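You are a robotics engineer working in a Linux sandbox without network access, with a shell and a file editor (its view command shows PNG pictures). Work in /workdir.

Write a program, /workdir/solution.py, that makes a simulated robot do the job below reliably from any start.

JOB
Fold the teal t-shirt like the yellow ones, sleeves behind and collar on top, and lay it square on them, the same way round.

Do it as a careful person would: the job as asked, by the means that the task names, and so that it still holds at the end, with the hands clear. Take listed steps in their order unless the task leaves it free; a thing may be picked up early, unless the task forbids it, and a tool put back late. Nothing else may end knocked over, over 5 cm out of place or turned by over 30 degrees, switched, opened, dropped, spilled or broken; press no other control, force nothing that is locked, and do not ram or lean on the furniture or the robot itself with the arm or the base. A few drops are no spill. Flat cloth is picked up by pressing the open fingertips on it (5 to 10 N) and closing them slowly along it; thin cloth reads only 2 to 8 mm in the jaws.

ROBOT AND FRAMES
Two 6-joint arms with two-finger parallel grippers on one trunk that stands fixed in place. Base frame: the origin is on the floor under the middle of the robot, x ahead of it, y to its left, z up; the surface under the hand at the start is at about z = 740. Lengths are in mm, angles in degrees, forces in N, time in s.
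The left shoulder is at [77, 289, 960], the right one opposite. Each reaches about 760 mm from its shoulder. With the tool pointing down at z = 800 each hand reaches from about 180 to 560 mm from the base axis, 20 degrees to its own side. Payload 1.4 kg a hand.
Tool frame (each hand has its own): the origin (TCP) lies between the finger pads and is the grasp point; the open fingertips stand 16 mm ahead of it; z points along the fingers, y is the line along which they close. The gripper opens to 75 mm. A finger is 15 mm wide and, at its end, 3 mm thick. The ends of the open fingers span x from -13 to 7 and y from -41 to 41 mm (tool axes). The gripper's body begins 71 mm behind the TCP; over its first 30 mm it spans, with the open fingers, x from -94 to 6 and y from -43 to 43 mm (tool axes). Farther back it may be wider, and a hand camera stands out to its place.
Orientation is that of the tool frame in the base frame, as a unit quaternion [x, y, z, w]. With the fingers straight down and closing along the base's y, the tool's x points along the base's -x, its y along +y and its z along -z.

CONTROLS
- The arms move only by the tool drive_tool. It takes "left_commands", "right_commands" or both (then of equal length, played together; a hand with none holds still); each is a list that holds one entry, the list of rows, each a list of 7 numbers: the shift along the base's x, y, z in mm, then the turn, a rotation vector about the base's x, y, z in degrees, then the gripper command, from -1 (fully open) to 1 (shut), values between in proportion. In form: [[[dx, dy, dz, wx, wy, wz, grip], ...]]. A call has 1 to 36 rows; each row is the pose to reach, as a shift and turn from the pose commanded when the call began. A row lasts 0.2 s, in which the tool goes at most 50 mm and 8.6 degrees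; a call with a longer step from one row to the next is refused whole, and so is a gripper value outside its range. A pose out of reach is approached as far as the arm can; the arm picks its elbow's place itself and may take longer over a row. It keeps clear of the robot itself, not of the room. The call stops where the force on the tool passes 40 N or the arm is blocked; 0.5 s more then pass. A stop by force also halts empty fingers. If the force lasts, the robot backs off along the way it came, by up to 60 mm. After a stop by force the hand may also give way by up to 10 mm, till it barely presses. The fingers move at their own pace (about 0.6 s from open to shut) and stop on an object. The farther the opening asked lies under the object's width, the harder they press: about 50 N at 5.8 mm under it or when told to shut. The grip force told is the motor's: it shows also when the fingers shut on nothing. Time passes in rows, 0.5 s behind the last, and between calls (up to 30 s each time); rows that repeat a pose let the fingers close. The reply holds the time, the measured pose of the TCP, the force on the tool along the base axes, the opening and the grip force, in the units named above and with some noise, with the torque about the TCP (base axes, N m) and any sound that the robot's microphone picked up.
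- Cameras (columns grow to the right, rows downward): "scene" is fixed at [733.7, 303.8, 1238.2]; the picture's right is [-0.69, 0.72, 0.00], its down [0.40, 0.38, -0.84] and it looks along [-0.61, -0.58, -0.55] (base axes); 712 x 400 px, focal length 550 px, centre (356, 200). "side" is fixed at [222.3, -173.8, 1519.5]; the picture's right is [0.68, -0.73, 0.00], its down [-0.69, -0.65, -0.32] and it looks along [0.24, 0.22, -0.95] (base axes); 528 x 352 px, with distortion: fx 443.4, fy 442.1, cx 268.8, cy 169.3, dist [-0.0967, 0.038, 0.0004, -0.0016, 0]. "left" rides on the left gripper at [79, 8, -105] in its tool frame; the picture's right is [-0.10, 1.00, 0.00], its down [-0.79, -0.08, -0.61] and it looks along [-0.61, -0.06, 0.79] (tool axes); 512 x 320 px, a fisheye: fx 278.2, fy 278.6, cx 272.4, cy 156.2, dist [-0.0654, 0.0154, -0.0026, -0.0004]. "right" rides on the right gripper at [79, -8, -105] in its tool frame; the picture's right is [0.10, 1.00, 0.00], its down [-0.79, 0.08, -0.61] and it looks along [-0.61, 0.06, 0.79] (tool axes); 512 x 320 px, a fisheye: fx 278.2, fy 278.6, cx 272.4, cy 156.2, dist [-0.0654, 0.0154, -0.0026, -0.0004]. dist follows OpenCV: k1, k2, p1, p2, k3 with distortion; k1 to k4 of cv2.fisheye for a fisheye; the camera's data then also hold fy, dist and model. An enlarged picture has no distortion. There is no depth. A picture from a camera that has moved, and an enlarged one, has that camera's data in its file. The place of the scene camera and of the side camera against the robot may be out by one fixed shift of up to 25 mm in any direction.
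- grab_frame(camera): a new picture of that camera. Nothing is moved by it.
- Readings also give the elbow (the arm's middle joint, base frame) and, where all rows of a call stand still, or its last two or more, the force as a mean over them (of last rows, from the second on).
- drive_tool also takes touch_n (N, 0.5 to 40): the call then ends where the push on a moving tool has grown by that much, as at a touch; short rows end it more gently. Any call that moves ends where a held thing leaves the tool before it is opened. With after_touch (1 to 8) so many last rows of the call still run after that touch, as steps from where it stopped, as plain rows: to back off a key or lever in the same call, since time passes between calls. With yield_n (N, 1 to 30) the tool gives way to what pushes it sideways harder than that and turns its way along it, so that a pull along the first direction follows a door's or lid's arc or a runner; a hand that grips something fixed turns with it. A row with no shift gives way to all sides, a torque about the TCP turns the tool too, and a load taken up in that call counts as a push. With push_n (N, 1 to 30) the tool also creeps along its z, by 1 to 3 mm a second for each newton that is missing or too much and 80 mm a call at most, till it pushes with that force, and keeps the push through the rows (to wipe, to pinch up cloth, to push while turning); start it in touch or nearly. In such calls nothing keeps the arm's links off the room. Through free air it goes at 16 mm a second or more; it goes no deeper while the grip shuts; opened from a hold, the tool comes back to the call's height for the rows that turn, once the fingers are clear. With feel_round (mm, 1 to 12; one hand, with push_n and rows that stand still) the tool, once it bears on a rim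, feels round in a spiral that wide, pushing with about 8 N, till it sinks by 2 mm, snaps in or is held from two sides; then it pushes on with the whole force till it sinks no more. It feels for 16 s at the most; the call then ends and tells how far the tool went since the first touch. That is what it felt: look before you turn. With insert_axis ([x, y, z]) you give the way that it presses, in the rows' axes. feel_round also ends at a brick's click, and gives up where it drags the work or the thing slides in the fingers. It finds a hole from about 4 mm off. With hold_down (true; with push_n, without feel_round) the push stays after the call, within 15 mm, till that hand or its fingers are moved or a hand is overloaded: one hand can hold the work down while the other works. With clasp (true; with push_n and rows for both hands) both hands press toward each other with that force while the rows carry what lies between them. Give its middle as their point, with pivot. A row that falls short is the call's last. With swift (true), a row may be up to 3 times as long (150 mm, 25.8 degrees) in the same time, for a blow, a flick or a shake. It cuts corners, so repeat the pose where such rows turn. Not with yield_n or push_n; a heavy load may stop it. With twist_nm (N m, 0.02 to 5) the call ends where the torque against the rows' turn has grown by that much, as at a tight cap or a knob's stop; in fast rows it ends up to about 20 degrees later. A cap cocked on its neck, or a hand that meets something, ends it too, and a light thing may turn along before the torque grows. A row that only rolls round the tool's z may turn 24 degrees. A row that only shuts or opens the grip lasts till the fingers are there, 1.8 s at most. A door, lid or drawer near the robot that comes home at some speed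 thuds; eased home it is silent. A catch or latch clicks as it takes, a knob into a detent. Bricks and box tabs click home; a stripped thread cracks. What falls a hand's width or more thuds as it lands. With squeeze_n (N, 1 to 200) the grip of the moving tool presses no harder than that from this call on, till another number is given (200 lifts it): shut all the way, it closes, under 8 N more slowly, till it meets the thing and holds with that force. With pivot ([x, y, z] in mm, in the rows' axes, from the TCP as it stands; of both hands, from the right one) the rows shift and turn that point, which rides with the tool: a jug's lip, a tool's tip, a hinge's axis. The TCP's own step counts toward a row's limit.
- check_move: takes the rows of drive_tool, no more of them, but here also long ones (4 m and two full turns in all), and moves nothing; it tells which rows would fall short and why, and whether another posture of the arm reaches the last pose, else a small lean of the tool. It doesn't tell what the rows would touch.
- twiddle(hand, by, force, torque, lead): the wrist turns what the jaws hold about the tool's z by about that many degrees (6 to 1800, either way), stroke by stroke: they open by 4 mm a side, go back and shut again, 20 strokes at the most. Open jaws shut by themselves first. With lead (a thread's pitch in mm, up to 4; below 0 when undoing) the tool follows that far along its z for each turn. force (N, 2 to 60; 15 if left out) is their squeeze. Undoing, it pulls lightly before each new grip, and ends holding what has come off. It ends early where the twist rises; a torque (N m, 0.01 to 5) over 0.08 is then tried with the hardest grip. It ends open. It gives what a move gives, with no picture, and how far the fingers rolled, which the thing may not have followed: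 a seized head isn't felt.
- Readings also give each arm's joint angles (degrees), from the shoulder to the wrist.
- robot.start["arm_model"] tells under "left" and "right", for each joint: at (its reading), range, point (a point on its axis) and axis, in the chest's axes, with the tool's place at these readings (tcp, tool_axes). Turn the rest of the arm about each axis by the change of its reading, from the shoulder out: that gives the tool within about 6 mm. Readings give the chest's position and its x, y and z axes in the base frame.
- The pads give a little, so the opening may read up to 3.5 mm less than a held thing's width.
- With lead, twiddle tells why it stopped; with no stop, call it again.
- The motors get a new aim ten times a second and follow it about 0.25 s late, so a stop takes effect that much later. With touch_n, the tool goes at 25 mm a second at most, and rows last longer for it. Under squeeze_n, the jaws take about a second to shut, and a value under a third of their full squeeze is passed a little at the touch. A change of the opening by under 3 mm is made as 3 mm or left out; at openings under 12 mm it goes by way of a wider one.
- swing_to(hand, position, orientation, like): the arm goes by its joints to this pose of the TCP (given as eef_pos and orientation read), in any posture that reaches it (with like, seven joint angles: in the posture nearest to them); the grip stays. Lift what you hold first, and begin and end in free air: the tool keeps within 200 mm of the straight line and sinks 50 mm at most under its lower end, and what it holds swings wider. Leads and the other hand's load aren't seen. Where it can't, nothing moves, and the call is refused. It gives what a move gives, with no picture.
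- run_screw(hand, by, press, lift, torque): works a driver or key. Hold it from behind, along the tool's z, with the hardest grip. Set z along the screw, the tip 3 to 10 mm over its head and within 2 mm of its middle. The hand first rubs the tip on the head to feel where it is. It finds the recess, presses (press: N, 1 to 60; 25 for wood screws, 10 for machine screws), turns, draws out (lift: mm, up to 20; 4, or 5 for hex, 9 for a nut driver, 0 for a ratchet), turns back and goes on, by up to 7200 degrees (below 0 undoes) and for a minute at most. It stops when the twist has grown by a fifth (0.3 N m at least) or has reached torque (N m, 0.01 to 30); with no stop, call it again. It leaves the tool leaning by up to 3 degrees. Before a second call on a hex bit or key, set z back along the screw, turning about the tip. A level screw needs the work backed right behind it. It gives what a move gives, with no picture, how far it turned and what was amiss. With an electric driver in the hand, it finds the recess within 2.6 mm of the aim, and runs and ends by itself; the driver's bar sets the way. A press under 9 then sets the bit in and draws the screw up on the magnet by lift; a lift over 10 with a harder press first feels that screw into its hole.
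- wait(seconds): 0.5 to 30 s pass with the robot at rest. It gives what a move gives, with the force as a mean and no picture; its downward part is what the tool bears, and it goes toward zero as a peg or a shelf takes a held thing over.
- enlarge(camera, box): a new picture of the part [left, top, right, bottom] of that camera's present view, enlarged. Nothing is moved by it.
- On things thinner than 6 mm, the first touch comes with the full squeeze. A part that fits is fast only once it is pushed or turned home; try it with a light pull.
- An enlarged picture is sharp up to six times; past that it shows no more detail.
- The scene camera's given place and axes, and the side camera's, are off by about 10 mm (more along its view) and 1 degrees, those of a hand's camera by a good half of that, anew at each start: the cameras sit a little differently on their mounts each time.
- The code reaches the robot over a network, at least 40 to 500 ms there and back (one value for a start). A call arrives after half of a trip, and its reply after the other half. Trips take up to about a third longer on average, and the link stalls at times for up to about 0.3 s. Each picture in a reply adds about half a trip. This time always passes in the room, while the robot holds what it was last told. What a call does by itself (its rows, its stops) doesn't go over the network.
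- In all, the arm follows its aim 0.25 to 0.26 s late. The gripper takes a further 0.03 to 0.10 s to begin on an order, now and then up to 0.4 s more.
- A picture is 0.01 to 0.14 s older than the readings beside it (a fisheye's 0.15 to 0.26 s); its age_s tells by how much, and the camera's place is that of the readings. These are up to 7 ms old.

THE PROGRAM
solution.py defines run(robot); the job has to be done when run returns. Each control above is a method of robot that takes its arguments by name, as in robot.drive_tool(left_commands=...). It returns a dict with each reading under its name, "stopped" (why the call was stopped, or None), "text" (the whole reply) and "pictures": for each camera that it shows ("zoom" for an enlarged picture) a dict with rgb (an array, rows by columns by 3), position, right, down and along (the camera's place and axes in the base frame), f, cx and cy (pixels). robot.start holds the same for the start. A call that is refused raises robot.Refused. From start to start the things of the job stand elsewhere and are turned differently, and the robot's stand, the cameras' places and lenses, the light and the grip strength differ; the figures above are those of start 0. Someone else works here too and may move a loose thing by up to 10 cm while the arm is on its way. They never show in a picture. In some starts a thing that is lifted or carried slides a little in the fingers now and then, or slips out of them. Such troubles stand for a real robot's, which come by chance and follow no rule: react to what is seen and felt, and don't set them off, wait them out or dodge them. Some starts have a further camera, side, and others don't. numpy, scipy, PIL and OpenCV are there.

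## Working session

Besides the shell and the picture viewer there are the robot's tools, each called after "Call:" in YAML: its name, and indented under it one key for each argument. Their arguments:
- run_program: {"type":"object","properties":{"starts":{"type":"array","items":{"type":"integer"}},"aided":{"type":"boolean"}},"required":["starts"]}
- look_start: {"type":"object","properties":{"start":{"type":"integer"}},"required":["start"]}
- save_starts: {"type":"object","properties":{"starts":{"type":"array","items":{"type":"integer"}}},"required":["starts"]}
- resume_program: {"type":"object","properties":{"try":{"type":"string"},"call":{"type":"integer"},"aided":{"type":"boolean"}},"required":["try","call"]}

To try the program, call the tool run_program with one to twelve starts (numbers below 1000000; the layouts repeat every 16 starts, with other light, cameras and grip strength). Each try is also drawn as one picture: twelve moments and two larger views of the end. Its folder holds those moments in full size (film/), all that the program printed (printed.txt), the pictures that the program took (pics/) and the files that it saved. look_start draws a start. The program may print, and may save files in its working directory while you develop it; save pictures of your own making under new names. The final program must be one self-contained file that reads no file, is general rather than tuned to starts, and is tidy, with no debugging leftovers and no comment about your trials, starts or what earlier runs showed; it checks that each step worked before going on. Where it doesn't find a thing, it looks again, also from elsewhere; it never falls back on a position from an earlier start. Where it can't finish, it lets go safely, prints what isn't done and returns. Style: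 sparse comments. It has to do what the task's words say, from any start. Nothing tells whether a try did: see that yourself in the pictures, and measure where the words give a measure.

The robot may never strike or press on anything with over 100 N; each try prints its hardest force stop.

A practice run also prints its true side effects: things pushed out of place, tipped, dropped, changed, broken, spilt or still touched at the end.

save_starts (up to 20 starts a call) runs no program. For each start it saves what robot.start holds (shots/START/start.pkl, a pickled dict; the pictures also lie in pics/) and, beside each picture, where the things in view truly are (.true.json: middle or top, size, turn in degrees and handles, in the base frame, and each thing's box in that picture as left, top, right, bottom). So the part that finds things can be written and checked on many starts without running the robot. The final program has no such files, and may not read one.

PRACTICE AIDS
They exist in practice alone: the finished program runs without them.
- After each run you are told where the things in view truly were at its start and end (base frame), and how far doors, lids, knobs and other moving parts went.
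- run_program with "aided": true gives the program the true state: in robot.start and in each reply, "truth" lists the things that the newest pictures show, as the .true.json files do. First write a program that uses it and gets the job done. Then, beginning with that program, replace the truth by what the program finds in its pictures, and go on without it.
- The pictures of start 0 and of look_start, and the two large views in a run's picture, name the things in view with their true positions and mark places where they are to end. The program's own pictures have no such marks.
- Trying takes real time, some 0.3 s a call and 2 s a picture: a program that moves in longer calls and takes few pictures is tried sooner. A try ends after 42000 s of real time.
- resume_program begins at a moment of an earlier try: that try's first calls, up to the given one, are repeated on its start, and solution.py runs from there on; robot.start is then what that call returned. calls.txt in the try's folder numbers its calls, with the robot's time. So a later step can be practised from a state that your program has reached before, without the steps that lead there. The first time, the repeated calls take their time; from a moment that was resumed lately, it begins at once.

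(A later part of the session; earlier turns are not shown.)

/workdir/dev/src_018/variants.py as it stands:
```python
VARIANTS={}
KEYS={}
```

```bash
cd /workdir/dev; cat src/d_job.py
```

```text
CLOTH = 4.0
FOLD_GRIPS = {'left': 402.0, 'right': 30.0}
NEAR_FOLD, FAR_FOLD = (81.0, 90.0), (82.0, 93.0)
FOLD_JAWS = 48.0
CROSS_FOLD, CROSS_GRIP, CROSS_JAWS = 218.0, 68.0, 65.0
CARRY_OUT, CARRY_BACK = 110.0, 145.0
LAY_END, LAY_TURN, LAY_LEAN = -86.0, 2.0, 33.0
STEER_RADIUS = 200.0
PILE_SIDE, PILE_TAPER = 96.0, 4.0
SLIDE_PUSH, PINCH_PUSH = 4.5, 4.0
STRETCH = 1.025


def fold_line(ends, u):
    """How far from the middle a side fold lies at u, given that at the hem's grip and at the shoulder's."""
    return np.interp(u, sorted(FOLD_GRIPS.values()), ends)


def steered(frame, turn, way):
    """Where the pile gets to on an arc that turns it, pushed along (way 1) or against (-1) its v."""
    pivot = -way * np.sign(turn) * STEER_RADIUS
    return frame.moved(pivot, 0, turn).moved(-pivot)


def clear_of(pile, shirt, middle, gap):
    """The middle, shifted left until the shirt keeps this gap from the pile."""
    yellow = pile.frame.world(FOLDED)
    while True:
        teal = middle.moved(-MIDDLE).world(shirt.outline())
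        if min(distance(teal, yellow).min(), distance(yellow, teal).min()) >= gap:
            return middle
        middle = Frame(*middle.place + [0, 3], middle.yaw)


class Job:
    def __init__(self, robot):
        self.hands = Hands(robot)
        self.shirt = self.pile = self.home = self.grips = None

    def run(self):
        self.survey()
        start = self.shirt.middle().place
        work_x = 465 + 0.3 * max(0, start[0] - 472)
        self.turn_across(Frame(work_x, start[1] + 35, 90))
        self.despite_slips(self.fold_near_side)
        self.despite_slips(self.fold_far_side)
        self.turn_back(Frame(work_x - 5, min(140, start[1] + 160), 0))
        self.fetch_pile()
        self.despite_slips(self.lay_on_pile)
        self.check_stack()
        self.return_pile()

    def go(self, paths, pace=42):
        if not self.hands.move(paths, pace):
            raise Trouble(f"an arm did not get through ({self.hands.reading['stopped'] or 'it fell short'})")

    # Looking

    def survey(self):
        """Finds shirt and pile, and learns from the shirt's outline where the hands truly are."""
        hands = self.hands
        views = [View(hands.reading['pictures'][hand], hands.arms[hand], hands.joints(hand)) for hand in HANDS]
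        for _ in range(3):
            shirt = best_match(Shirt(Frame(0, 0, 0)), views[-2:])
            y0 = np.clip(shirt.middle().place[1], -120, 120) / 2
            for x, y, z, yaw, tilt in [(330, 150, 840, 0, 0), (350, 130, 835, 60, 0), (560, 120, 830, -35, 25),
                                       (450, 150, 835, -90, 25), (300, 130, 850, -90, 0), (400, 180, 960, -80, 5)]:
                self.pose_for_picture(both(lambda hand: Stop(
                    np.array([x, y0 + SIDE[hand] * y, z]), hand_axes(SIDE[hand] * yaw, tilt), 75)))
                views += hands.views()
            self.shirt = calibrate(hands.arms.values(), views, best_match(shirt, views[-2:] + views[:2]))
            if self.shirt.match > 0.7:
                break
            for arm in hands.arms.values():
                arm.fault[:] = 0
            views = hands.views()
        else:
            raise Trouble('no teal shirt lying open was found')
        self.pile = best_match(Pile(Frame(380, -340, 0)), views[1::2])
        if self.pile.match < 0.7:
            self.pile = self.find_pile()

    def pose_for_picture(self, stops):
        self.hands.anchor()
        self.hands.move({hand: [stop, Stop(stop.tip)] for hand, stop in stops.items()})
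        if self.hands.reading['stopped']:
            raise Trouble(f"an arm was stopped ({self.hands.reading['stopped']})")
        self.hands.anchor()

    def find(self, thing, name, stances):
        """Looks from one stance after another until the thing's outline is matched."""
        views = []
        for stance in stances:
            self.pose_for_picture(stance)
            views += self.hands.views(stance)
            found = thing.seen(views)
            if found.match < 0.6:
                found = max(found, best_match(thing, views), key=lambda t: t.match)
            if found.match >= 0.75:
                break
        if found.match < 0.45:
            raise Trouble(f'{name} is not seen as it should lie')
        return found

    def stances(self, middle, apart):
        x, y = middle.place
        return [both(lambda hand: Stop(np.array([x - back, y + SIDE[hand] * apart, z]),
                                       hand_axes(-SIDE[hand] * yaw), 75))
                for back, z, yaw in [(35, 960, 80), (70, 990, 45), (50, 1000, 0)]]

    def find_shirt(self, name):
        middle = self.shirt.middle()
        apart = 125 + 60 * abs(np.sin(np.radians(middle.yaw)))
        self.shirt = self.find(self.shirt, name, self.stances(middle, apart))

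    def find_pile(self):
        x, y = self.pile.frame.place
        stances = [{'right': Stop(np.array([max(x + ahead, 290), y + aside, 975]), hand_axes(yaw), 75)}
                   for ahead, aside, yaw in [(-70, -10, 0), (-20, -130, 70), (-40, 90, -50)]]
        return self.find(self.pile, 'the yellow pile', stances)

    def hover(self, thing, spots, find_again):
        """Brings the hands over their spots on a thing, following it if it is no longer where it was seen."""
        for looks_left in (2, 1, 0):
            stops = spots(thing)
            self.pose_for_picture({hand: stop._replace(tip=stop.tip + 85 * UP) for hand, stop in stops.items()})
            again = thing.seen(self.hands.views(stops), (12, 4))
            shift = max(np.linalg.norm(stop.tip - stops[hand].tip) for hand, stop in spots(again).items())
            if not looks_left or again.match > 0.5 and shift < 12:
                return thing
            thing = find_again()

    def hover_over_shirt(self, spots):
        def find_again():
            self.find_shirt('the shirt')
            return self.shirt

        self.shirt = self.hover(self.shirt, spots, find_again)
        return spots(self.shirt)

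    # Handling cloth

    def level(self, hand, tip, tool, jaws):
        return Stop(tip, self.hands.arms[hand].leaned(tip, tool, level=True), jaws)

    def press(self, spots, push):
        self.go({hand: [stop._replace(tip=stop.tip + 14 * UP), Stop(stop.tip + 4 * UP),
                        Stop(stop.tip, rows=2, push=push / 2), Stop(stop.tip - UP, rows=2, push=push)]
                 for hand, stop in spots.items()})

    def pinch(self, spots_on, drift):
        """Presses both hands on the cloth and gathers a ridge of it between the fingers of each."""
        hands = self.hands
        for push in PINCH_PUSH + np.array([0, 2, 4, 4]):
            self.grips = self.hover_over_shirt(spots_on)
            self.press(self.grips, push)
            self.go(both(lambda hand: [Stop(hands.goal(hand).tip + drift, jaws=0, rows=5, push=push),
                                       Stop(hands.goal(hand).tip + drift, push=push / 2)]))
            if self.holding():
                return
            self.let_go()
            self.find_shirt('the shirt')
        raise Trouble('the cloth could not be pinched')

    def holding(self):
        return all(1.5 < self.hands.width(hand) < 20 for hand in HANDS)

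    def carry(self, paths, pace):
        through = self.hands.move(paths, pace)
        if not self.holding():
            raise Slip('the shirt slipped from the fingers')
        if not through:
            raise Trouble('an arm did not get through with the shirt')

    def despite_slips(self, step):
        """After a slip, lays the shirt back and begins the step anew, provided that it lies as before."""
        for tries_left in (2, 1, 0):
            try:
                return step()
            except Slip:
                self.go({hand: [Stop(stop.tip + height * UP, stop.tool) for height in (80, 10)]
                         for hand, stop in self.grips.items()}, 24)
                self.let_go()
                self.find_shirt('the dropped shirt')
                if not tries_left or self.shirt.match < 0.7:
                    raise

    def let_go(self, jaws=25):
        def path(hand):
            tip, tool = self.hands.goal(hand)[:2]
            back = -tool[:, 2]
            return [Stop(tip + 2 * back, jaws=max(jaws, self.hands.width(hand))), Stop(tip + 5 * back, rows=2),
                    Stop(tip + 40 * back), Stop(tip + 40 * back + 60 * UP, tool)]

        self.hands.move(both(path))

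    def slide(self, goal, grips, height):
        """Turns and shifts the shirt on the table, held taut under both hands. grips: u, v, yaw and tilt of each."""
        def spots(middle, share=0):
            stretch = 1 + (STRETCH - 1) * min(1, 4 * share)
            return {hand: self.level(hand, middle(u * stretch, v * stretch, height),
                                     hand_axes(middle.yaw + yaw, tilt), 75)
                    for hand, (u, v, yaw, tilt) in grips.items()}

        self.press(self.hover_over_shirt(lambda shirt: spots(shirt.middle())), SLIDE_PUSH)
        start = self.shirt.middle()
        turn = goal.yaw - start.yaw
        goal = clear_of(self.pile, self.shirt, goal, 25)
        course = []
        for share in np.linspace(0, 1, 3 + int(abs(turn) / 8.5))[1:]:
            middle = Frame(*start.place + share * (goal.place - start.place), start.yaw + share * turn * 1.03)
            course.append(spots(clear_of(self.pile, self.shirt, middle, 10 * min(1, 3 * share)), share))

        def path(hand):
            last = course[-1][hand]
            return [stops[hand]._replace(push=SLIDE_PUSH) for stops in course] + [
                last._replace(rows=2), Stop(last.tip + 30 * UP), Stop(last.tip + [0, 100 * SIDE[hand], 70], last.tool)]

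        self.go(both(path), 30)
        self.shirt = self.shirt.put(goal)

    def bring_shirt(self, goal, name, *how):
        for _ in range(3):
            self.slide(goal, *how)
            self.find_shirt(name)
            middle = self.shirt.middle()
            if abs(middle.yaw - goal.yaw) < 10 and np.linalg.norm(middle.place - goal.place) < 45:
                return
        raise Trouble(f'{name} could not be turned')

    def turn_across(self, goal):
        grips = {'left': (110, 115, -35, 0), 'right': (-120, -115, -35, 0)}
        self.bring_shirt(goal, 'the open shirt', grips, CLOTH)

    def turn_back(self, goal):
        grips = {'left': (115, -22, -30, 0), 'right': (-145, 20, -56, -18)}
        self.bring_shirt(goal, 'the narrowed shirt', grips, CLOTH + 3)

    def fold_spots(self, ends, side):
        def spots(shirt):
            return {hand: self.level(hand, shirt.frame(u, side * fold_line(ends, u), CLOTH),
                                     hand_axes(shirt.frame.yaw - 90 - 90 * SIDE[hand]), FOLD_JAWS)
                    for hand, u in FOLD_GRIPS.items()}

        return spots

    def fold(self, frame, course):
        """Carries the pinched line along course(u), a list of v, height and lean."""
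        def path(hand):
            u, tool = FOLD_GRIPS[hand], hand_axes(frame.yaw - 90 - 90 * SIDE[hand])
            return [Stop(frame(u + 3 * SIDE[hand], v, height), spin(frame.axes[:, 0] * lean) @ tool)
                    for v, height, lean in course(u)]

        self.carry(both(path), 24)

    def fold_near_side(self):
        """Lifts the near side till its sleeve hangs free, then lays it down so that the flap trails in under it."""
        self.pinch(self.fold_spots(NEAR_FOLD, 1), -UP)
        frame = Frame(295 + np.mean(NEAR_FOLD), self.shirt.middle().place[1], 90).moved(-MIDDLE)

        def rise(u):
            v = fold_line(NEAR_FOLD, u)
            return [(frame.local(self.shirt.frame(u, v))[1] - 15, 35, 0), (v - 250, 188, -30)]

        self.fold(frame, rise)
        self.fold(frame, lambda u: [(fold_line(NEAR_FOLD, u) - back, height, -30)
                                    for back, height in [(205, 160), (25, 28), (0, 12)]])
        self.let_go()
        self.shirt = Shirt(frame, [fold_line(NEAR_FOLD, Shirt.STATIONS), [Shirt.OPEN] * 3])
        self.find_shirt('the shirt with one side folded')

    def fold_far_side(self):
        """Stands the shirt up over its near fold, then lays it back so that the far flap trails in under it."""
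        self.pinch(self.fold_spots(FAR_FOLD, -1), self.shirt.frame.axes[:, 1] * FOLD_JAWS / 2)

        def in_widths(*places):
            def course(u):
                far, width = fold_line(FAR_FOLD, u), fold_line(FAR_FOLD, u) + fold_line(NEAR_FOLD, u) - 5
                return [(back * width - far, height * width, lean) for back, height, lean in places]

            return course

        self.fold(self.shirt.frame, in_widths((0.12, 0.2, 0), (0.22, 0.46, 0), (0.48, 0.76, 0), (0.91, 0.97, 0)))
        self.fold(self.shirt.frame, in_widths((0.71, 0.8, 0), (0.34, 0.4, 6), (0.09, 0.155, 8), (-0.05, 0.068, 8)))
        self.let_go()
        self.shirt = Shirt(self.shirt.frame, [self.shirt.edges[0], fold_line(FAR_FOLD, Shirt.STATIONS)])
        self.find_shirt('the shirt with both sides folded')

    def cross_stop(self, hand, frame, height, lean, stretch=0):
        tool = frame.axes @ spin([0, -lean, 0]) @ hand_axes(-90 * SIDE[hand], 25)
        return Stop(frame(0, SIDE[hand] * (CROSS_GRIP + stretch), height), tool)

    def cross_spots(self, shirt):
        line = shirt.middle().moved(CROSS_FOLD - MIDDLE)
        return both(lambda hand: self.cross_stop(hand, line, CLOTH + 4, 0)._replace(jaws=CROSS_JAWS))

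    def draw(self, course, pace):
        """Carries the cross fold along a list of frame, height and lean."""
        self.carry(both(lambda hand: [self.cross_stop(hand, *place, 3) for place in course]), pace)

    def lay_on_pile(self):
        """Lifts the narrowed shirt by its middle and draws it, doubled, onto the pile from behind."""
        self.hover_over_shirt(self.cross_spots)
        again = self.pile.seen(self.hands.views(['left']))
        if again.match < 0.5 or np.linalg.norm(again.frame.place - self.pile.frame.place) > 22:
            self.fetch_pile()
        self.pinch(self.cross_spots, 3 * self.shirt.frame.axes[:, 0])
        line, pile = self.shirt.middle().moved(CROSS_FOLD - MIDDLE), self.pile.frame
        end = pile.moved(LAY_END - 0.07 * (pile.place[0] - 360), 2, LAY_TURN + 0.1 * (pile.yaw - line.yaw))
        far = min(375, (700 - end.place[0]) / end.axes[0, 0])
        ahead = max(155, line.local(end(far))[0] - 10)
        top = 2 * LAYER
        lean = LAY_LEAN
        while lean > 10 and min(plate_gap(*self.cross_stop(hand, end, top + 24, lean)[:2]) for hand in HANDS) < 26:
            lean -= 1
        self.draw([(line.moved(10), 30, 0), (line.moved(ahead / 2), 0.6 * CARRY_OUT, 25),
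                   (line.moved(ahead), CARRY_OUT, 42), (end.moved(far), CARRY_OUT, 45)], 24)
        self.draw([(end.moved(280), CARRY_BACK, 40), (end.moved(220), CARRY_BACK, 35)], 18)
        self.draw([(end.moved(110), CARRY_BACK, 35), (end.moved(55), top + 70, lean + 4),
                   (end.moved(15), top + 35, lean + 2), (end, top + 24, lean)], 14)
        self.let_go(35)

    def check_stack(self):
        self.pose_for_picture(self.stances(self.pile.frame, 125)[0])
        views = self.hands.views()
        miss = abs(self.pile.overhang(views)).max()
        if miss > 60:
            raise Trouble('the shirt does not lie folded on the pile')
        if miss > 25:
            print(f'Not done: an edge of the shirt lies {miss:.0f} mm from that of the pile')
        self.pile = self.pile.with_shirt(views)

    # Moving the pile

    def park_left(self):
        self.go({'left': [Stop(np.array([330, 300, 950.0]), hand_axes(-60, 10), 75)]})

    def push(self, way, turn=0.0, length=0.0):
        """Pushes the pile by its side, with the open fingers of the right hand, along an arc or straight."""
        hands = self.hands
        along, jaws = (46 * way * np.sign(turn), 44) if turn else (-3, 75)

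        def stop(frame, gap, height=12, rows=1):
            return Stop(frame(along, -way * (PILE_SIDE + gap), height),
                        hand_axes(frame.yaw - (90 + PILE_TAPER) * way, -10), jaws, rows)

        def find_again():
            self.pile = self.find_pile()
            return self.pile

        self.pile = self.hover(self.pile, lambda pile: {'right': stop(pile.frame, 30, 50)}, find_again)
        start = self.pile.frame
        self.home = self.home or start
        self.go({'right': [stop(start, 32, 45), stop(start, 32, 13, rows=3), stop(start, 23, rows=3)]})
        if hands.tip('right')[2] > TABLE + 25:
            raise Trouble('something lies beside the pile')
        turn -= 1.5 * np.sign(turn)
        course = [steered(start, share * turn, way).moved(0, share * way * length) for share in np.linspace(0, 1, 5)]
        end = course[-1]
        hands.move({'right': [stop(frame, 0) for frame in course + [end]]}, 18)
        tip, tool = hands.goal('right')[:2]
        aside = tip - 30 * way * end.axes[:, 1]
        self.go({'right': [Stop(aside, tool, rows=2), Stop(aside + 130 * UP, tool)]})
        self.pile = self.pile.put(end)
        find_again()

    def steer_pile(self, goal, slack, square):
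        """Pushes the pile to within slack of the goal along x; with square, to the goal's heading too."""
        way = np.sign(goal.place[1] - self.pile.frame.place[1])
        for _ in range(7):
            pile = self.pile.frame

            def left_after(turn):
                bend = steered(pile, turn, way)
                target = steered(goal, bend.yaw - goal.yaw, -way) if square else goal
                return bend.local(target.place) * [1, way]

            def cost(turn):
                miss, length = left_after(turn)
                return max(0, abs(miss) - slack) + 0.5 * abs(turn) + 3 * max(0, -length)

            turn = min([0] + [t for t in range(-30, 31) if abs(t) >= 5 and -13 <= pile.yaw + t <= 22], key=cost)
            length, skew = left_after(0)[1], goal.yaw - pile.yaw
            if turn:
                self.push(way, turn=turn)
            elif length > 15:
                self.push(way, length=length / 2 if square and length > 190 else length)
            elif square and abs(skew) > 5 and length > -25:
                self.push(way, turn=skew)
            else:
                break

    def fetch_pile(self):
        """Brings the pile beside the shirt, where both hands reach over it."""
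        self.park_left()
        self.pile = self.find_pile()
        goal = Frame(387, self.shirt.middle().place[1] - 250, 0)
        self.steer_pile(goal, 39, False)
        if abs(self.pile.frame.place[1] - goal.place[1]) > 40:
            raise Trouble('the pile could not be brought within reach')

    def return_pile(self):
        self.park_left()
        self.steer_pile(self.home.moved(-5), 13, True)
        if np.linalg.norm(self.pile.frame.place - self.home.place) > 45:
            raise Trouble('the pile is not back in its place')


def run(robot):
    job = Job(robot)
    try:
        job.run()
    except (Trouble, robot.Refused) as trouble:
        print('Not done:', trouble)
        job.let_go(75)
```

```bash
cd /workdir/dev; cat src/a_base.py
```

```text
from collections import namedtuple

import cv2
import numpy as np
from scipy.ndimage import map_coordinates
from scipy.optimize import least_squares
from scipy.spatial.transform import Rotation

HANDS = ('left', 'right')
SIDE = {'left': 1, 'right': -1}
TABLE = 740.0
TIP = np.array([0, 0, 16.0])
UP = np.array([0, 0, 1.0])
PLATE_EDGE = np.array([165.0, 850.0])
GRIPPER_BODY = np.array([[x, y, z] for x in (-94, 6) for y in (-43, 43) for z in (-87, -117)])


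def mirrored(half):
    half = np.array(half, float)
    return np.vstack([half, half[-2:0:-1] * [1, -1]])


# Outlines in mm, u towards the collar and v across: the open shirt from its hem, a folded one from its middle.
SHIRT = mirrored([(1, 0), (1, 166.5), (220, 167), (267, 167), (252, 206), (344, 261), (351, 256), (410, 153),
                  (428, 107), (433, 95), (438, 82), (444, 67), (457, 55), (447, 42), (442, 22), (441, 0)])
FOLDED = mirrored([(-111, 0), (-107, 72), (-98, 85), (15, 91.5), (86, 92), (94, 84), (99, 62), (110, 55),
                   (102, 32), (96, 0)])
FOLDED_SIZE = (229.0, 189.0)
MIDDLE = 229.0
LAYER = 21.0


class Trouble(Exception):
    """The job cannot go on."""


class Slip(Trouble):
    """The cloth has left the fingers."""


def spin(vector):
    return cv2.Rodrigues(np.radians(np.array(vector, float)))[0]


def angles(matrix):
    return np.degrees(cv2.Rodrigues(matrix)[0].ravel())


def hand_axes(yaw, tilt=0.0):
    """Fingers down, turned by yaw, with the tips swung away from the camera's side by tilt."""
    return spin([0, 0, yaw]) @ spin([0, 180 - tilt, 0])


def plate_gap(tip, tool):
    """The gap between the gripper's body and the plate that the arms stand on."""
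    corners = tip + GRIPPER_BODY @ tool.T
    return np.linalg.norm(np.maximum(corners[:, ::2] - PLATE_EDGE, 0), axis=1).min()


class Frame:
    """A place and heading on the table."""

    def __init__(self, x, y, yaw):
        self.place, self.yaw, self.axes = np.array([x, y], float), yaw, spin([0, 0, yaw])

    def __call__(self, u=0.0, v=0.0, height=0.0):
        return np.r_[self.place, TABLE] + self.axes @ [u, v, height]

    def moved(self, u, v=0.0, turn=0.0):
        return Frame(*self(u, v)[:2], self.yaw + turn)

    def local(self, points):
        return (points[..., :2] - self.place) @ self.axes[:2, :2]

    def world(self, points):
        return points @ self.axes[:2, :2].T + self.place


def distance(points, polygon):
    """Distance of each point from a polygon's edge, negative inside."""
    a, b = polygon, np.roll(polygon, -1, axis=0)
    ab, ap = b - a, points[:, None] - a
    t = np.clip((ap * ab).sum(2) / ((ab * ab).sum(1) + 1e-9), 0, 1)
    gap = np.linalg.norm(ap - t[..., None] * ab, axis=2).min(1)
    across = (a[:, 1] > points[:, 1:]) != (b[:, 1] > points[:, 1:])
    inside = (across & (ap[..., 0] < ab[:, 0] * ap[..., 1] / (ab[:, 1] + 1e-9))).sum(1) % 2
    return np.where(inside, -gap, gap)


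class Arm:
    """Kinematics of one arm: where it reads at given joint angles, and where it truly is."""

    JOINTS = [0, 1, 3, 4, 5, 6]
    SAG = np.array([0, 0, -0.5, 4.5, 9.5, 0]) / 1000
    FRICTION = np.array([0.26, 1.05, 0.92, 0.65, 0.7, 0.58])
    DROOP = np.array([0, 0, 0.3, 0, 0, 0])
    STIFFNESS = np.array([70, 70, 70, 20, 20, 20])
    # Likely size of each fault: joint offsets, shift of the arm, turn and shift of the camera.
    SPREAD = np.array([0.4, 0.3, 0.5, 4, 2, 3.5, 1.5, 1.5, 1.5, 0.45, 0.45, 0.45, 5, 5, 6])

    def __init__(self, model, chest):
        self.zero = np.array(model['at'])[self.JOINTS]
        self.low, self.high = (np.array(model['range'])[self.JOINTS] + [3, -3]).T
        self.low[2] = 38
        self.points = np.array(model['point'])[self.JOINTS] + chest
        self.axes = np.array(model['axis'])[self.JOINTS]
        self.axes /= np.linalg.norm(self.axes, axis=1, keepdims=True)
        self.tool = Rotation.from_matrix(np.array(model['tool_axes']).T).as_matrix()
        self.tip = np.array(model['tcp']) + chest + self.tool @ TIP
        self.fault = np.zeros(len(self.SPREAD))
        ahead = np.array([350, self.points[0, 1], 885])
        tip, _, points, axes = self.chain(self.solve(ahead, hand_axes(0), self.zero, self.chain)[0])
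        self.lever = np.radians(np.cross(axes, tip - points).T)

    def chain(self, q):
        turn, shift, points, axes = np.eye(3), np.zeros(3), [], []
        for point, axis, angle in zip(self.points, self.axes, q - self.zero):
            points.append(turn @ point + shift)
            axes.append(turn @ axis)
            turn = turn @ spin(axis * angle)
            shift = points[-1] - turn @ point
        return turn @ self.tip + shift, turn @ self.tool, np.array(points), np.array(axes)

    def actual(self, q):
        tip, tool, points, axes = self.chain(q)
        out = tip + tool @ [-15, 0, -136] - points
        weight = out[:, 0] * axes[:, 1] - out[:, 1] * axes[:, 0]
        tip, tool, points, axes = self.chain(q + self.fault[:6] + self.SAG * weight)
        shift = self.fault[6:9] + [1, 0, 2.5] - self.lever @ self.fault[:6]
        return tip + shift, tool, points + shift, axes

    def error(self, q):
        """The turn and shift from a place on the hand as read to its true place."""
        (tip, tool), (true_tip, true_tool) = self.chain(q)[:2], self.actual(q)[:2]
        turn = true_tool @ tool.T
        return turn, true_tip - turn @ tip

    def bend(self, q, push):
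        """How far each joint has to be driven on for the fingertips to press down with this force."""
        tip, _, points, axes = self.chain(q)
        return np.degrees(-push * np.cross(axes, tip - points)[:, 2] / 1000 / self.STIFFNESS)

    def solve(self, tip, tool, q, pose_of):
        """Joint angles for a pose, in range both as read and truly, and whether they reach it."""
        low, high = self.low - np.minimum(self.fault[:6], 0), self.high - np.maximum(self.fault[:6], 0)
        last = np.inf
        for _ in range(30):
            at, now, points, axes = pose_of(q)
            miss = np.r_[tip - at, 200 * np.radians(angles(tool @ now.T))]
            size = np.linalg.norm(miss)
            if size < 0.2 or abs(last - size) < 0.05:
                break
            lever = np.vstack([np.cross(axes, at - points).T, 200 * axes.T])
            step = np.degrees(np.linalg.solve(lever.T @ lever + 100 * np.eye(6), lever.T @ miss))
            q, last = np.clip(q + step * min(1, 20 / abs(step).max()), low, high), size
        return q, size < 1.5

    def leaned(self, tip, tool, level=False):
        """The tool, leaned out or in as far as reach and room need; with level, both fingertips stay at one height."""
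        out = tip - self.points[0]
        hinge = np.array([out[1], -out[0], 0]) / np.linalg.norm(out[:2])
        if level:
            hinge = tool[:, 1] * np.sign(hinge @ tool[:, 1])
        q = self.zero
        for lean in [*range(0, 70, 3), *range(-3, -30, -3)]:
            q, reached = self.solve(tip, spin(hinge * lean) @ tool, q, self.actual)
            if reached and plate_gap(*self.actual(q)[:2]) > 22:
                return spin(hinge * lean) @ tool
        raise Trouble(f'{tip.round()} is out of reach')


class View:
    """A hand camera's picture, sorted into teal, yellow and table pixels."""

    def __init__(self, picture, arm, q):
        self.picture, self.arm, self.q = picture, arm, q
        self.focal = np.array([picture['f'], picture['fy']])
        self.centre = np.array([picture['cx'], picture['cy']]) - 0.5
        self.angles = np.linspace(0, 1.3, 200)
        self.radii = self.angles * (1 + sum(k * self.angles ** (2 * i + 2) for i, k in enumerate(picture['dist'])))
        r, g, b = cv2.split(cv2.GaussianBlur(np.asarray(picture['rgb'], np.float32), (0, 0), 0.9))
        self.light, self.blue, self.green = g, (b - r) / (r + g + b + 30), (2 * g - r - b) / (r + g + b + 30)
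        kinds = {'teal': self.blue > 0.055, 'yellow': self.blue < -0.14, 'table': abs(self.blue + 0.035) < 0.075}
        self.mask = {k: cv2.morphologyEx(np.uint8(m & (self.green > 0.04)), cv2.MORPH_OPEN, np.ones((3, 3)))
                     for k, m in kinds.items()}
        self.mask['stack'] = cv2.morphologyEx(self.mask['teal'] | self.mask['yellow'], cv2.MORPH_CLOSE, np.ones((5, 5)))
        # Pale parts of a print have the table's colour, but are small.
        _, labels, stats, _ = cv2.connectedComponentsWithStats(self.mask['table'])
        self.mask['table'][stats[labels, cv2.CC_STAT_AREA] < 3500] = 0
        self.place()

    def place(self):
        turn, shift = self.arm.error(self.q)
        axes = np.array([self.picture[k] for k in ('right', 'down', 'along')], float).T
        self.at = turn @ (self.picture['position'] + axes @ self.arm.fault[12:]) + shift
        self.axes = turn @ axes @ spin(self.arm.fault[9:12])

    def rays(self, pixels):
        flat = (pixels - self.centre) / self.focal
        radius = np.linalg.norm(flat, axis=1) + 1e-9
        angle = np.interp(radius, self.radii, self.angles)
        return np.c_[flat * (np.sin(angle) / radius)[:, None], np.cos(angle)]

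    def ground(self, rays, height):
        rays = rays @ self.axes.T
        return self.at[:2] + rays[:, :2] * ((TABLE + height - self.at[2]) / np.minimum(rays[:, 2], -0.05))[:, None]

    def rings(self, colour):
        """The pixels round each sizeable patch of a colour."""
        rings = [c[::2, 0] for c in cv2.findContours(self.mask[colour], cv2.RETR_EXTERNAL, cv2.CHAIN_APPROX_NONE)[0]]
        return [ring for ring in rings
                if len(ring) > 15 and cv2.contourArea(np.float32(self.ground(self.rays(ring), LAYER))) > 4000]

    def outline(self, colour, most):
        """Rays to the places where a colour borders on the table."""
        mask, rings = self.mask[colour], self.rings(colour)
        if not rings:
            return np.zeros((0, 3))
        pixels = np.vstack(rings)
        soft = cv2.GaussianBlur(np.float32(mask), (0, 0), 2)
        normal = -np.stack([cv2.Sobel(soft, -1, 1, 0), cv2.Sobel(soft, -1, 0, 1)], -1)[pixels[:, 1], pixels[:, 0]]
        normal /= np.linalg.norm(normal, axis=1, keepdims=True) + 1e-9
        steps = np.arange(-3.5, 4.6, 0.5)
        line = pixels[:, None] + normal[:, None] * steps[:, None]

        def read(image, order):
            return map_coordinates(image, [line[..., 1], line[..., 0]], order=order)

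        good = (read(mask, 0)[:, 0] > 0) & read(self.mask['table'], 0)[:, -2:].all(1)
        light = read(self.light, 1)
        good &= (read(self.green, 1).min(1) > 0.035) & (light[:, -1] > 0.55 * light[:, 0])
        blue = read(self.blue, 1)
        share = np.clip((blue - blue[:, -1:]) / (blue[:, :1] - blue[:, -1:] + 1e-9), 0, 1)
        rays = self.rays((pixels + normal * (steps[0] + 0.5 * share.sum(1, keepdims=True) - 0.25))[good])
        rays = rays[(rays @ self.axes.T)[:, 2] < -0.35]
        return rays[np.linspace(0, len(rays) - 1, min(most, len(rays))).astype(int)]
```

```bash
cd /workdir/dev; cat src/b_find.py; cat src/z_dev.py; cat src/variants.py; cat ed.py; cat build.sh; cat dry2.py
```

```text
def robust_fit(misses, start, scales, prior):
    """Least squares in which points that miss by more than a shrinking scale count less and less."""
    x = np.array(start, float)
    for scale in scales:
        weight = 1 / np.sqrt(1 + (misses(x) / scale) ** 2)
        x = least_squares(lambda y: np.r_[weight * misses(y), prior(y)], x, x_scale='jac', max_nfev=5).x
    return x


def border(views, colour, heights, most):
    """The outline of a colour against the table, as seen at each height."""
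    rays = [view.outline(colour, most) for view in views]
    return [np.vstack([view.ground(r, height) for view, r in zip(views, rays)]) for height in heights]


class Shirt:
    """The teal shirt on the table. edges: how far its left and right side lie from the middle line."""

    STATIONS = [0, 220, 430]
    OPEN = 300.0

    def __init__(self, frame, edges=((OPEN,) * 3,) * 2, match=0.0):
        self.frame, self.edges, self.match = frame, np.array(edges, float), match

    def outline(self):
        left, right = (np.interp(SHIRT[:, 0], self.STATIONS, side) for side in self.edges)
        return np.c_[SHIRT[:, 0], np.clip(SHIRT[:, 1], -right, left)]

    def middle(self):
        """The frame in the middle of the shirt as it lies, along it."""
        if self.edges.max() > 200:
            return self.frame.moved(MIDDLE)
        slope, off = np.polyfit(np.array(self.STATIONS) - MIDDLE, (self.edges[0] - self.edges[1]) / 2, 1)
        return self.frame.moved(MIDDLE, off, np.degrees(np.arctan(slope)))

    def put(self, middle):
        return Shirt(middle.moved(-MIDDLE), self.edges)

    def seen(self, views, scales=(40, 12, 4)):
        points, = border(views, 'teal', [3 if self.edges.min() > 200 else 6], 100)
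        if len(points) < 30:
            return Shirt(self.frame, self.edges)

        def shirt(x):
            return Shirt(Frame(*x[:3]), x[3:].reshape(2, 3))

        def misses(x):
            return distance(Frame(*x[:3]).local(points), shirt(x).outline())

        def prior(x):
            bows = x[3:].reshape(2, 3) @ [-0.5, 1, -0.5]
            return np.r_[(x - start) * np.r_[0.1, 0.1, 0.4, [0.4] * 6], bows]

        start = np.r_[self.frame.place, self.frame.yaw, self.edges.ravel()]
        x = robust_fit(misses, start, scales, prior)
        found = shirt(x)
        found.match = np.mean(abs(misses(x)) < 9)
        return found

    def guesses(self, views):
        points, = border(views, 'teal', [3], 100)
        return [self.put(frame) for frame in all_headings(points, 135)]


class Pile:
    """The yellow shirts: the top one's frame, and the offsets from it of the lower one and of a teal one on top."""

    def __init__(self, frame, lower=(0, 0, 0), upper=None, match=0.0):
        self.frame, self.lower, self.upper, self.match = frame, lower, upper, match

    def middle(self):
        return self.frame

    def put(self, middle):
        return Pile(middle, self.lower, self.upper)

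    def fitted(self, views, pile_at, start, firmness, scales):
        loaded = pile_at(start).upper is not None
        layers = border(views, 'stack' if loaded else 'yellow', [12, 12 + LAYER] + [2.6 * LAYER] * loaded, 80)
        if len(layers[0]) < 30:
            return pile_at(start)

        def misses(x):
            pile = pile_at(x)
            return np.min([distance(pile.frame.moved(*offset).local(points), FOLDED)
                           for offset, points in zip([pile.lower, (0, 0, 0), pile.upper], layers)], axis=0)

        x = robust_fit(misses, start, scales, lambda x: (x - start) * firmness)
        found = pile_at(x)
        found.match = np.mean(abs(misses(x)) < (15 if loaded else 6))
        return found

    def seen(self, views, scales=(40, 12, 4)):
        start = np.r_[self.frame.place, self.frame.yaw, self.lower]
        firmness = [0.1, 0.1, 0.2] + ([1, 1, 3] if self.upper is None else [30] * 3)
        return self.fitted(views, lambda x: Pile(Frame(*x[:3]), x[3:], self.upper), start, firmness, scales)

    def with_shirt(self, views):
        """The pile with the teal shirt as it is seen to lie on it."""
        return self.fitted(views, lambda x: Pile(self.frame, self.lower, x), np.zeros(3), [0.5, 0.5, 1.5], (40, 12))

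    def overhang(self, views):
        """How far the teal shirt reaches over the top shirt's back, right, front and left edge."""
        reaches = []
        for view in views:
            rings = [self.frame.local(view.ground(view.rays(ring), 2.6 * LAYER)) for ring in view.rings('teal')]
            rings = [ring for ring in rings if abs(ring.mean(0)).max() < 200]
            if rings:
                reaches.append(np.percentile(np.hstack([-np.vstack(rings), np.vstack(rings)]), 99, axis=0))
        return np.min(reaches, axis=0) - np.tile(FOLDED_SIZE, 2) / 2 if reaches else np.full(4, np.inf)

    def guesses(self, views):
        points, = border(views, 'yellow' if self.upper is None else 'stack', [LAYER], 80)
        return [self.put(frame) for frame in all_headings(points, 45)]


def all_headings(points, most):
    if len(points) < 30:
        return []
    centre = np.percentile(points, [5, 95], axis=0).mean(0)
    return [Frame(*centre, yaw) for yaw in range(-most, most + 1, 45)]


def best_match(thing, views):
    """The thing wherever it fits best, whatever its place was."""
    return max([guess.seen(views, (60, 25, 10, 4)) for guess in thing.guesses(views)] + [thing.put(thing.middle())],
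               key=lambda found: found.match)


def calibrate(arms, views, shirt):
    """Fits the faults of both arms and the open shirt's place to its outline in all views."""
    rays = [view.outline('teal', 60) for view in views]

    def misses(x):
        for arm, fault in zip(arms, x[3:].reshape(2, -1)):
            arm.fault = fault * Arm.SPREAD
        for view in views:
            view.place()
        points = np.vstack([view.ground(r, 3) for view, r in zip(views, rays)])
        return distance(Frame(*x[:3]).local(points), SHIRT)

    start = np.r_[shirt.frame.place, shirt.frame.yaw, np.concatenate([arm.fault / Arm.SPREAD for arm in arms])]
    x = robust_fit(misses, start, (40, 15, 6, 2.5, 2), lambda x: 2.5 * x[3:])
    return Shirt(Frame(*x[:3]), match=np.mean(abs(misses(x)) < 4))




import sys, json, time, pickle, traceback
class Spy:
    def __init__(s, robot):
        s.r=robot; s.start=robot.start; s.Refused=robot.Refused; s.n=0; s.t0=time.time(); s.teal=None; s.pile={}; s.job=None; s.dry=type(robot).__name__=='Fake'; s.eat(robot.start); s.qs={}
    def eat(s,r):
        for t in r.get('truth',[]):
            if 'teal' in t['name']: s.teal=t
            if 'yellow' in t['name']: s.pile[int(t['centre'][2]>760)]=(*t['centre'][:2],t['yaw']+90)
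    def grab_frame(s,camera):
        r=s.r.grab_frame(camera=camera); s.n+=1; s.eat(r); return r
    def drive_tool(s,**kw):
        r=s.r.drive_tool(**kw); s.n+=1; H=s.job.hands; H.reading=r
        f=sys._getframe(2); names=[]
        while f and len(names)<3:
            if f.f_code.co_name not in('go','<lambda>','wrapped','pose_for_picture'): names.append(f.f_code.co_name)
            f=f.f_back
        rows=len(next(iter(kw.values()))[0])
        o=f"[{s.n}] {'<'.join(names[:2])} rows={rows} t={r['t']} real={time.time()-s.t0:.0f}"
        for h in HANDS:
            if h+'_commands' in kw: o+=f" | {h[0]} {H.tip(h).round().astype(int).tolist()} e={(H.tip(h)-H.goal(h).tip).round().astype(int).tolist()} F={np.round(r[h+'_contact_force']).astype(int).tolist()} w={r[h+'_gripper_width']}"
        extra=[k+(': '+str(r[k]) if 'reach' not in k else '') for k in r if k not in s.start and 'joints allow' not in k and 'mean force' not in k and k!='truth']+[l for l in r.get('text','').split('\n') if l.split(':')[0] not in r]
        print(o,r['stopped'] or '',' '.join(extra)[:600],flush=True); return r
    def swing_to(s,**kw):
        r=s.r.swing_to(**kw); s.n+=1; print(f'[{s.n}] swing',kw['hand']); return r
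    def truth(s):
        t=s.teal or {}
        print('      TRUTH',json.dumps({k:v for k,v in t.items() if k not in('box','name','corners')}).replace('.0','').replace(' ',''),'pile',s.pile.get(1),s.pile.get(0),flush=True)
def show(x):
    if isinstance(x,Shirt): m=x.middle(); return f'shirt hem={x.frame.place.round()} yaw={x.frame.yaw:.1f} mid={m.place.round()} {m.yaw:.1f} edges={x.edges.round().astype(int).tolist()} match={x.match:.2f}'
    return f'pile {x.frame.place.round()} {x.frame.yaw:.1f} lower={np.round(x.lower)} upper={None if x.upper is None else np.round(x.upper)} match={x.match:.2f}'
def wrap(cls,name,after):
    f=getattr(cls,name)
    def wrapped(*a,**k):
        r=f(*a,**k); after(r,*a); return r
    setattr(cls,name,wrapped)
LAYOUTS=[(394,-444),(423,-389),(411,-293),(341,-395),(332,-368),(523,-301),(352,-383),(306,-248),(423,-310),(359,-445),(322,-283),(359,-427),(399,-347),(381,-324),(354,-378),(356,-334)]
_run=run
def run(robot):
    spy=Spy(robot); VIEWS=[]
    if not spy.dry: sys.stdout=open('log.txt','w')
    K=[k for k in KEYS if np.linalg.norm(np.array(KEYS[k])-robot.start['pictures']['scene']['position'])<0.5]; v=VARIANTS[K[0]] if K else {}; globals().update(v); print('start',K,v)
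    init=Job.__init__
    def i2(s,r): spy.job=s; init(s,r)
    Job.__init__=i2
    wrap(Hands,'views',lambda r,*a:VIEWS.extend((spy.n-len(r)+1+i,'left' if v.arm is spy.job.hands.arms['left'] else 'right',v.q,{k:(cv2.imencode('.png',np.asarray(x))[1] if k=='rgb' else x) for k,x in v.picture.items()}) for i,v in enumerate(r)))
    wrap(Job,'find',lambda r,*a:(print('   FOUND',a[2],show(r)),spy.truth()))
    wrap(Job,'survey',lambda r,j:(print('   SURVEY',show(j.shirt),show(j.pile),[a.fault.round(1).tolist() for a in j.hands.arms.values()]),spy.truth()))
    for c in(Shirt,Pile): wrap(c,'seen',lambda r,*a:print('      hover',show(r)) if a[2:]==((12,4),) else None)
    wrap(Pile,'with_shirt',lambda r,*a:print('   STACK',show(r)))
    wrap(Pile,'overhang',lambda r,*a:print('   OVER',r.round()))
    p0=Job.push
    def push(s,way,**k): print('   PUSH',way,{a:round(b) for a,b in k.items()}); return p0(s,way,**k)
    Job.push=push
    for n in SNAP: wrap(Job,n,lambda r,*a:None if spy.dry else (spy.grab_frame('scene'),spy.grab_frame('right'),print('      scene pic',spy.n),spy.truth()))
    try: _run(spy)
    except Exception: traceback.print_exc(file=sys.stdout)
    if not spy.dry:
        for c in('scene','right'): spy.grab_frame(c)
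        spy.truth(); pickle.dump((robot.start['arm_model'],robot.start['chest position'],{h:a.fault for h,a in spy.job.hands.arms.items()},VIEWS),open('views.pkl','wb'))
    sys.stdout.flush()
SNAP=['draw','check_stack']
VARIANTS={2016: {'CROSS_GRIP': 74.0}, 2019: {'CROSS_GRIP': 74.0}, 2022: {'CROSS_GRIP': 74.0}, 2028: {'CROSS_GRIP': 74.0}, 2021: {'CROSS_GRIP': 74.0}, 2026: {'CROSS_GRIP': 74.0}}
KEYS={2016: [397.2, -462.6, 1368.7], 2019: [749.5, 450.1, 1669.5], 2022: [647.9, -453.0, 1228.9], 2028: [677.7, 354.2, 1356.2], 2021: [459.2, 536.1, 1346.3], 2026: [668.9, 340.3, 1340.7]}
def sub(p,*pairs):
    p='/workdir/dev/'+p; s=open(p).read()
    for a,b in pairs:
        assert s.count(a)==1,(p,a,s.count(a))
        s=s.replace(a,b)
    open(p,'w').write(s)
def between(p,a,b,new):
    p='/workdir/dev/'+p; s=open(p).read(); i=s.index(a); j=s.index(b,i) if b else len(s)
    open(p,'w').write(s[:i]+new+s[j:])
#!/bin/sh
cd /workdir/dev/src
if [ "$1" = final ]; then cat a_base.py b_find.py c_move.py d_job.py > /workdir/solution.py
else cat a_base.py b_find.py c_move.py d_job.py z_dev.py variants.py > /workdir/solution.py; fi
"""Kinematic dry run with perfect perception: reach, arm-arm gap, plate gap."""
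import os, sys, importlib.util, numpy as np
from dry import Fake
for i in sys.argv[1:]:
    sp=importlib.util.spec_from_file_location('sol','/workdir/solution.py'); m=importlib.util.module_from_spec(sp); sp.loader.exec_module(m)
    f=Fake(int(i)); d0=f.drive_tool
    def drive(**kw):
        r=d0(**kw)
        for h in m.HANDS: r[h+'_joint angles']=np.insert(f.q[h],2,0).tolist()
        return r
    f.drive_tool=drive
    T=[t for t in f.start['truth'] if 'teal' in t['name']][0]; P=[t for t in f.start['truth'] if 'yellow' in t['name'] and t['centre'][2]>760][0]
    def ok(s,*a):
        r=s.put(s.middle()); r.match=1; return r
    m.Pile.with_shirt=ok; m.Pile.overhang=lambda s,v:np.zeros(4); m.Shirt.seen=ok; m.Pile.seen=ok; m.Hands.views=lambda s,h=0:[]
    def cal(a,v,s):
        for x in a: x.fault[[3,5]]=float(os.environ.get("F3",0)),float(os.environ.get("F5",0))
        return s
    m.calibrate=cal
    m.best_match=lambda t,v:m.Shirt(m.Frame(T['own_corners'][1][0],T['centre'][1],0),match=1) if isinstance(t,m.Shirt) else m.Pile(m.Frame(*P['centre'][:2],P['yaw']+90),match=1)
    print('=== start',i); m.run(f); print('total',f.st['t'])
```

```bash
cd /workdir; ls; ls tries 2>/dev/null | tail -15; d=$(ls -d */021_start2026 2>/dev/null | head -1); echo $d; cat $d/log.txt | cut -c1-260 | tail -25; cat $d/printed.txt
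```

```text
dev
pics
runs
shots
solution.py
start0
runs/021_start2026
[23] slide<bring_shirt rows=32 t=39.0 real=641 | l [343, 328, 814] e=[1, 0, 0] F=[0, -1, -3] w=74.9 | r [588, -98, 813] e=[-1, -2, -1] F=[10, 4, 0] w=74.9  
[24] find<find_shirt rows=20 t=44.0 real=655 | l [430, 307, 957] e=[0, 1, -3] F=[-2, 1, -4] w=74.9 | r [432, -62, 959] e=[2, 2, -1] F=[3, 2, -1] w=74.9  
[27] find<find_shirt rows=7 t=46.8 real=666 | l [396, 307, 989] e=[1, 1, -1] F=[-2, 0, -3] w=74.9 | r [391, -67, 989] e=[-4, -4, -1] F=[7, 6, 3] w=74.9  
[30] find<find_shirt rows=8 t=50.0 real=677 | l [415, 307, 1000] e=[0, 1, 0] F=[-7, -1, -4] w=74.9 | r [414, -63, 999] e=[-1, 0, -1] F=[3, 4, 2] w=74.9  
   FOUND the open shirt shirt hem=[ 438. -114.] yaw=84.5 mid=[460. 114.] 84.5 edges=[[300, 300, 300], [300, 300, 300]] match=0.65
      TRUTH {"centre":[453,117,742],"top_z":752,"own_corners":[[268,-90,742],[599,-120,742],[710,188,742],[215,249,742]],"lies_open":1,"neck":[473,312,742]} pile (322.0, -283.0, 0.0) (332.0, -280.0, -2.0)
[33] hover<hover_over_shirt rows=15 t=55.1 real=695 | l [387, 295, 828] e=[0, 0, -1] F=[4, 0, 2] w=48.2 | r [362, -75, 830] e=[2, 1, 1] F=[0, -1, 3] w=47.2  
      hover shirt hem=[ 431. -118.] yaw=84.0 mid=[455. 110.] 84.0 edges=[[300, 300, 300], [300, 300, 300]] match=0.66
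[36] press<pinch rows=7 t=57.9 real=755 | l [381, 297, 744] e=[-6, 2, 1] F=[-3, 0, 11] w=48.2 | r [357, -78, 743] e=[-3, -2, 0] F=[-1, -1, 8] w=46.8  
[37] pinch<fold_near_side rows=6 t=65.3 real=1065 | l [386, 298, 744] e=[-1, 3, 2] F=[-5, 0, 9] w=3.6 | r [360, -79, 743] e=[0, -3, 1] F=[0, -1, 8] w=3.2  
[38] carry<fold rows=12 t=68.5 real=1273 | l [536, 288, 923] e=[-5, -2, -5] F=[0, -1, -4] w=3.6 | r [545, -83, 926] e=[-5, 5, -2] F=[-7, -5, -2] w=2.9  
[39] carry<fold rows=15 t=72.5 real=1478 | l [291, 291, 753] e=[0, 1, 0] F=[1, 1, 6] w=3.6 | r [301, -88, 754] e=[1, 0, 2] F=[2, 0, 3] w=2.9  
[40] let_go<fold_near_side rows=6 t=74.4 real=1554 | l [291, 285, 860] e=[19, -5, 12] F=[-1, 3, -2] w=24.5 | r [284, -77, 850] e=[4, 11, 3] F=[2, 0, -2] w=24.8  
[41] find<find_shirt rows=6 t=76.3 real=1559 | l [348, 298, 959] e=[3, -1, -1] F=[-6, 0, -3] w=74.5 | r [350, -67, 959] e=[4, 3, -1] F=[-6, -5, -3] w=74.9  
   FOUND the shirt with one side folded shirt hem=[ 365. -116.] yaw=90.6 mid=[363. 113.] 90.6 edges=[[72, 80, 83], [300, 300, 300]] match=0.92
      TRUTH {"centre":[400,120,745],"top_z":765,"own_corners":[[357,-101,742],[528,-115,742],[618,229,742],[413,233,741]],"lies_open":0.76,"neck":[368,317,742]} pile (322.0, -283.0, 0.0) (332.0, -280.0, -2.0)
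[44] hover<hover_over_shirt rows=6 t=78.8 real=1569 | l [455, 286, 831] e=[1, -1, 2] F=[-6, 0, 0] w=47.5 | r [447, -84, 830] e=[0, 1, 1] F=[-7, -4, 0] w=47.9  
      hover shirt hem=[ 365. -115.] yaw=89.6 mid=[366. 114.] 89.6 edges=[[76, 81, 92], [300, 300, 300]] match=0.94
[47] press<pinch rows=7 t=81.6 real=1626 | l [450, 287, 743] e=[-5, 0, 0] F=[-3, 0, 8] w=47.5 | r [442, -85, 741] e=[-5, 0, -2] F=[-2, 0, 7] w=47.9  
[48] pinch<fold_far_side rows=6 t=83.5 real=1719 | l [440, 285, 745] e=[10, -1, 2] F=[6, 0, 1] w=3.6 | r [430, -84, 744] e=[7, 2, 1] F=[7, 3, 1] w=2.9  
[49] carry<fold rows=12 t=86.6 real=1834 | l [294, 287, 914] e=[2, -2, 1] F=[4, 0, 2] w=3.6 | r [305, -88, 893] e=[2, 2, 0] F=[3, 4, 0] w=2.9  
[50] carry<fold rows=12 t=89.3 real=1988 | l [396, 290, 797] e=[-67, -1, 44] F=[5, -1, -2] w=3.6 | r [400, -89, 789] e=[-55, -1, 38] F=[7, 4, -3] w=2.9 stopped in row 10 (left hand): the force on the tool passed its limit at 40 N (the readings are from after t
Not done: an arm did not get through with the shirt
[51] let_go<run rows=6 t=91.2 real=2037 | l [410, 288, 902] e=[8, -2, 6] F=[0, 0, -2] w=74.9 | r [413, -81, 895] e=[8, 8, 7] F=[-1, 0, -4] w=74.5  stops so far: 1, the hardest at 40 N
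      TRUTH {"centre":[361,122,748],"top_z":767,"own_corners":[[359,-103,742],[399,-105,741],[314,243,752],[426,239,742]],"lies_open":0.48,"neck":[357,316,742]} pile (322.0, -283.0, 0.0) (332.0, -280.0, -2.0)
```

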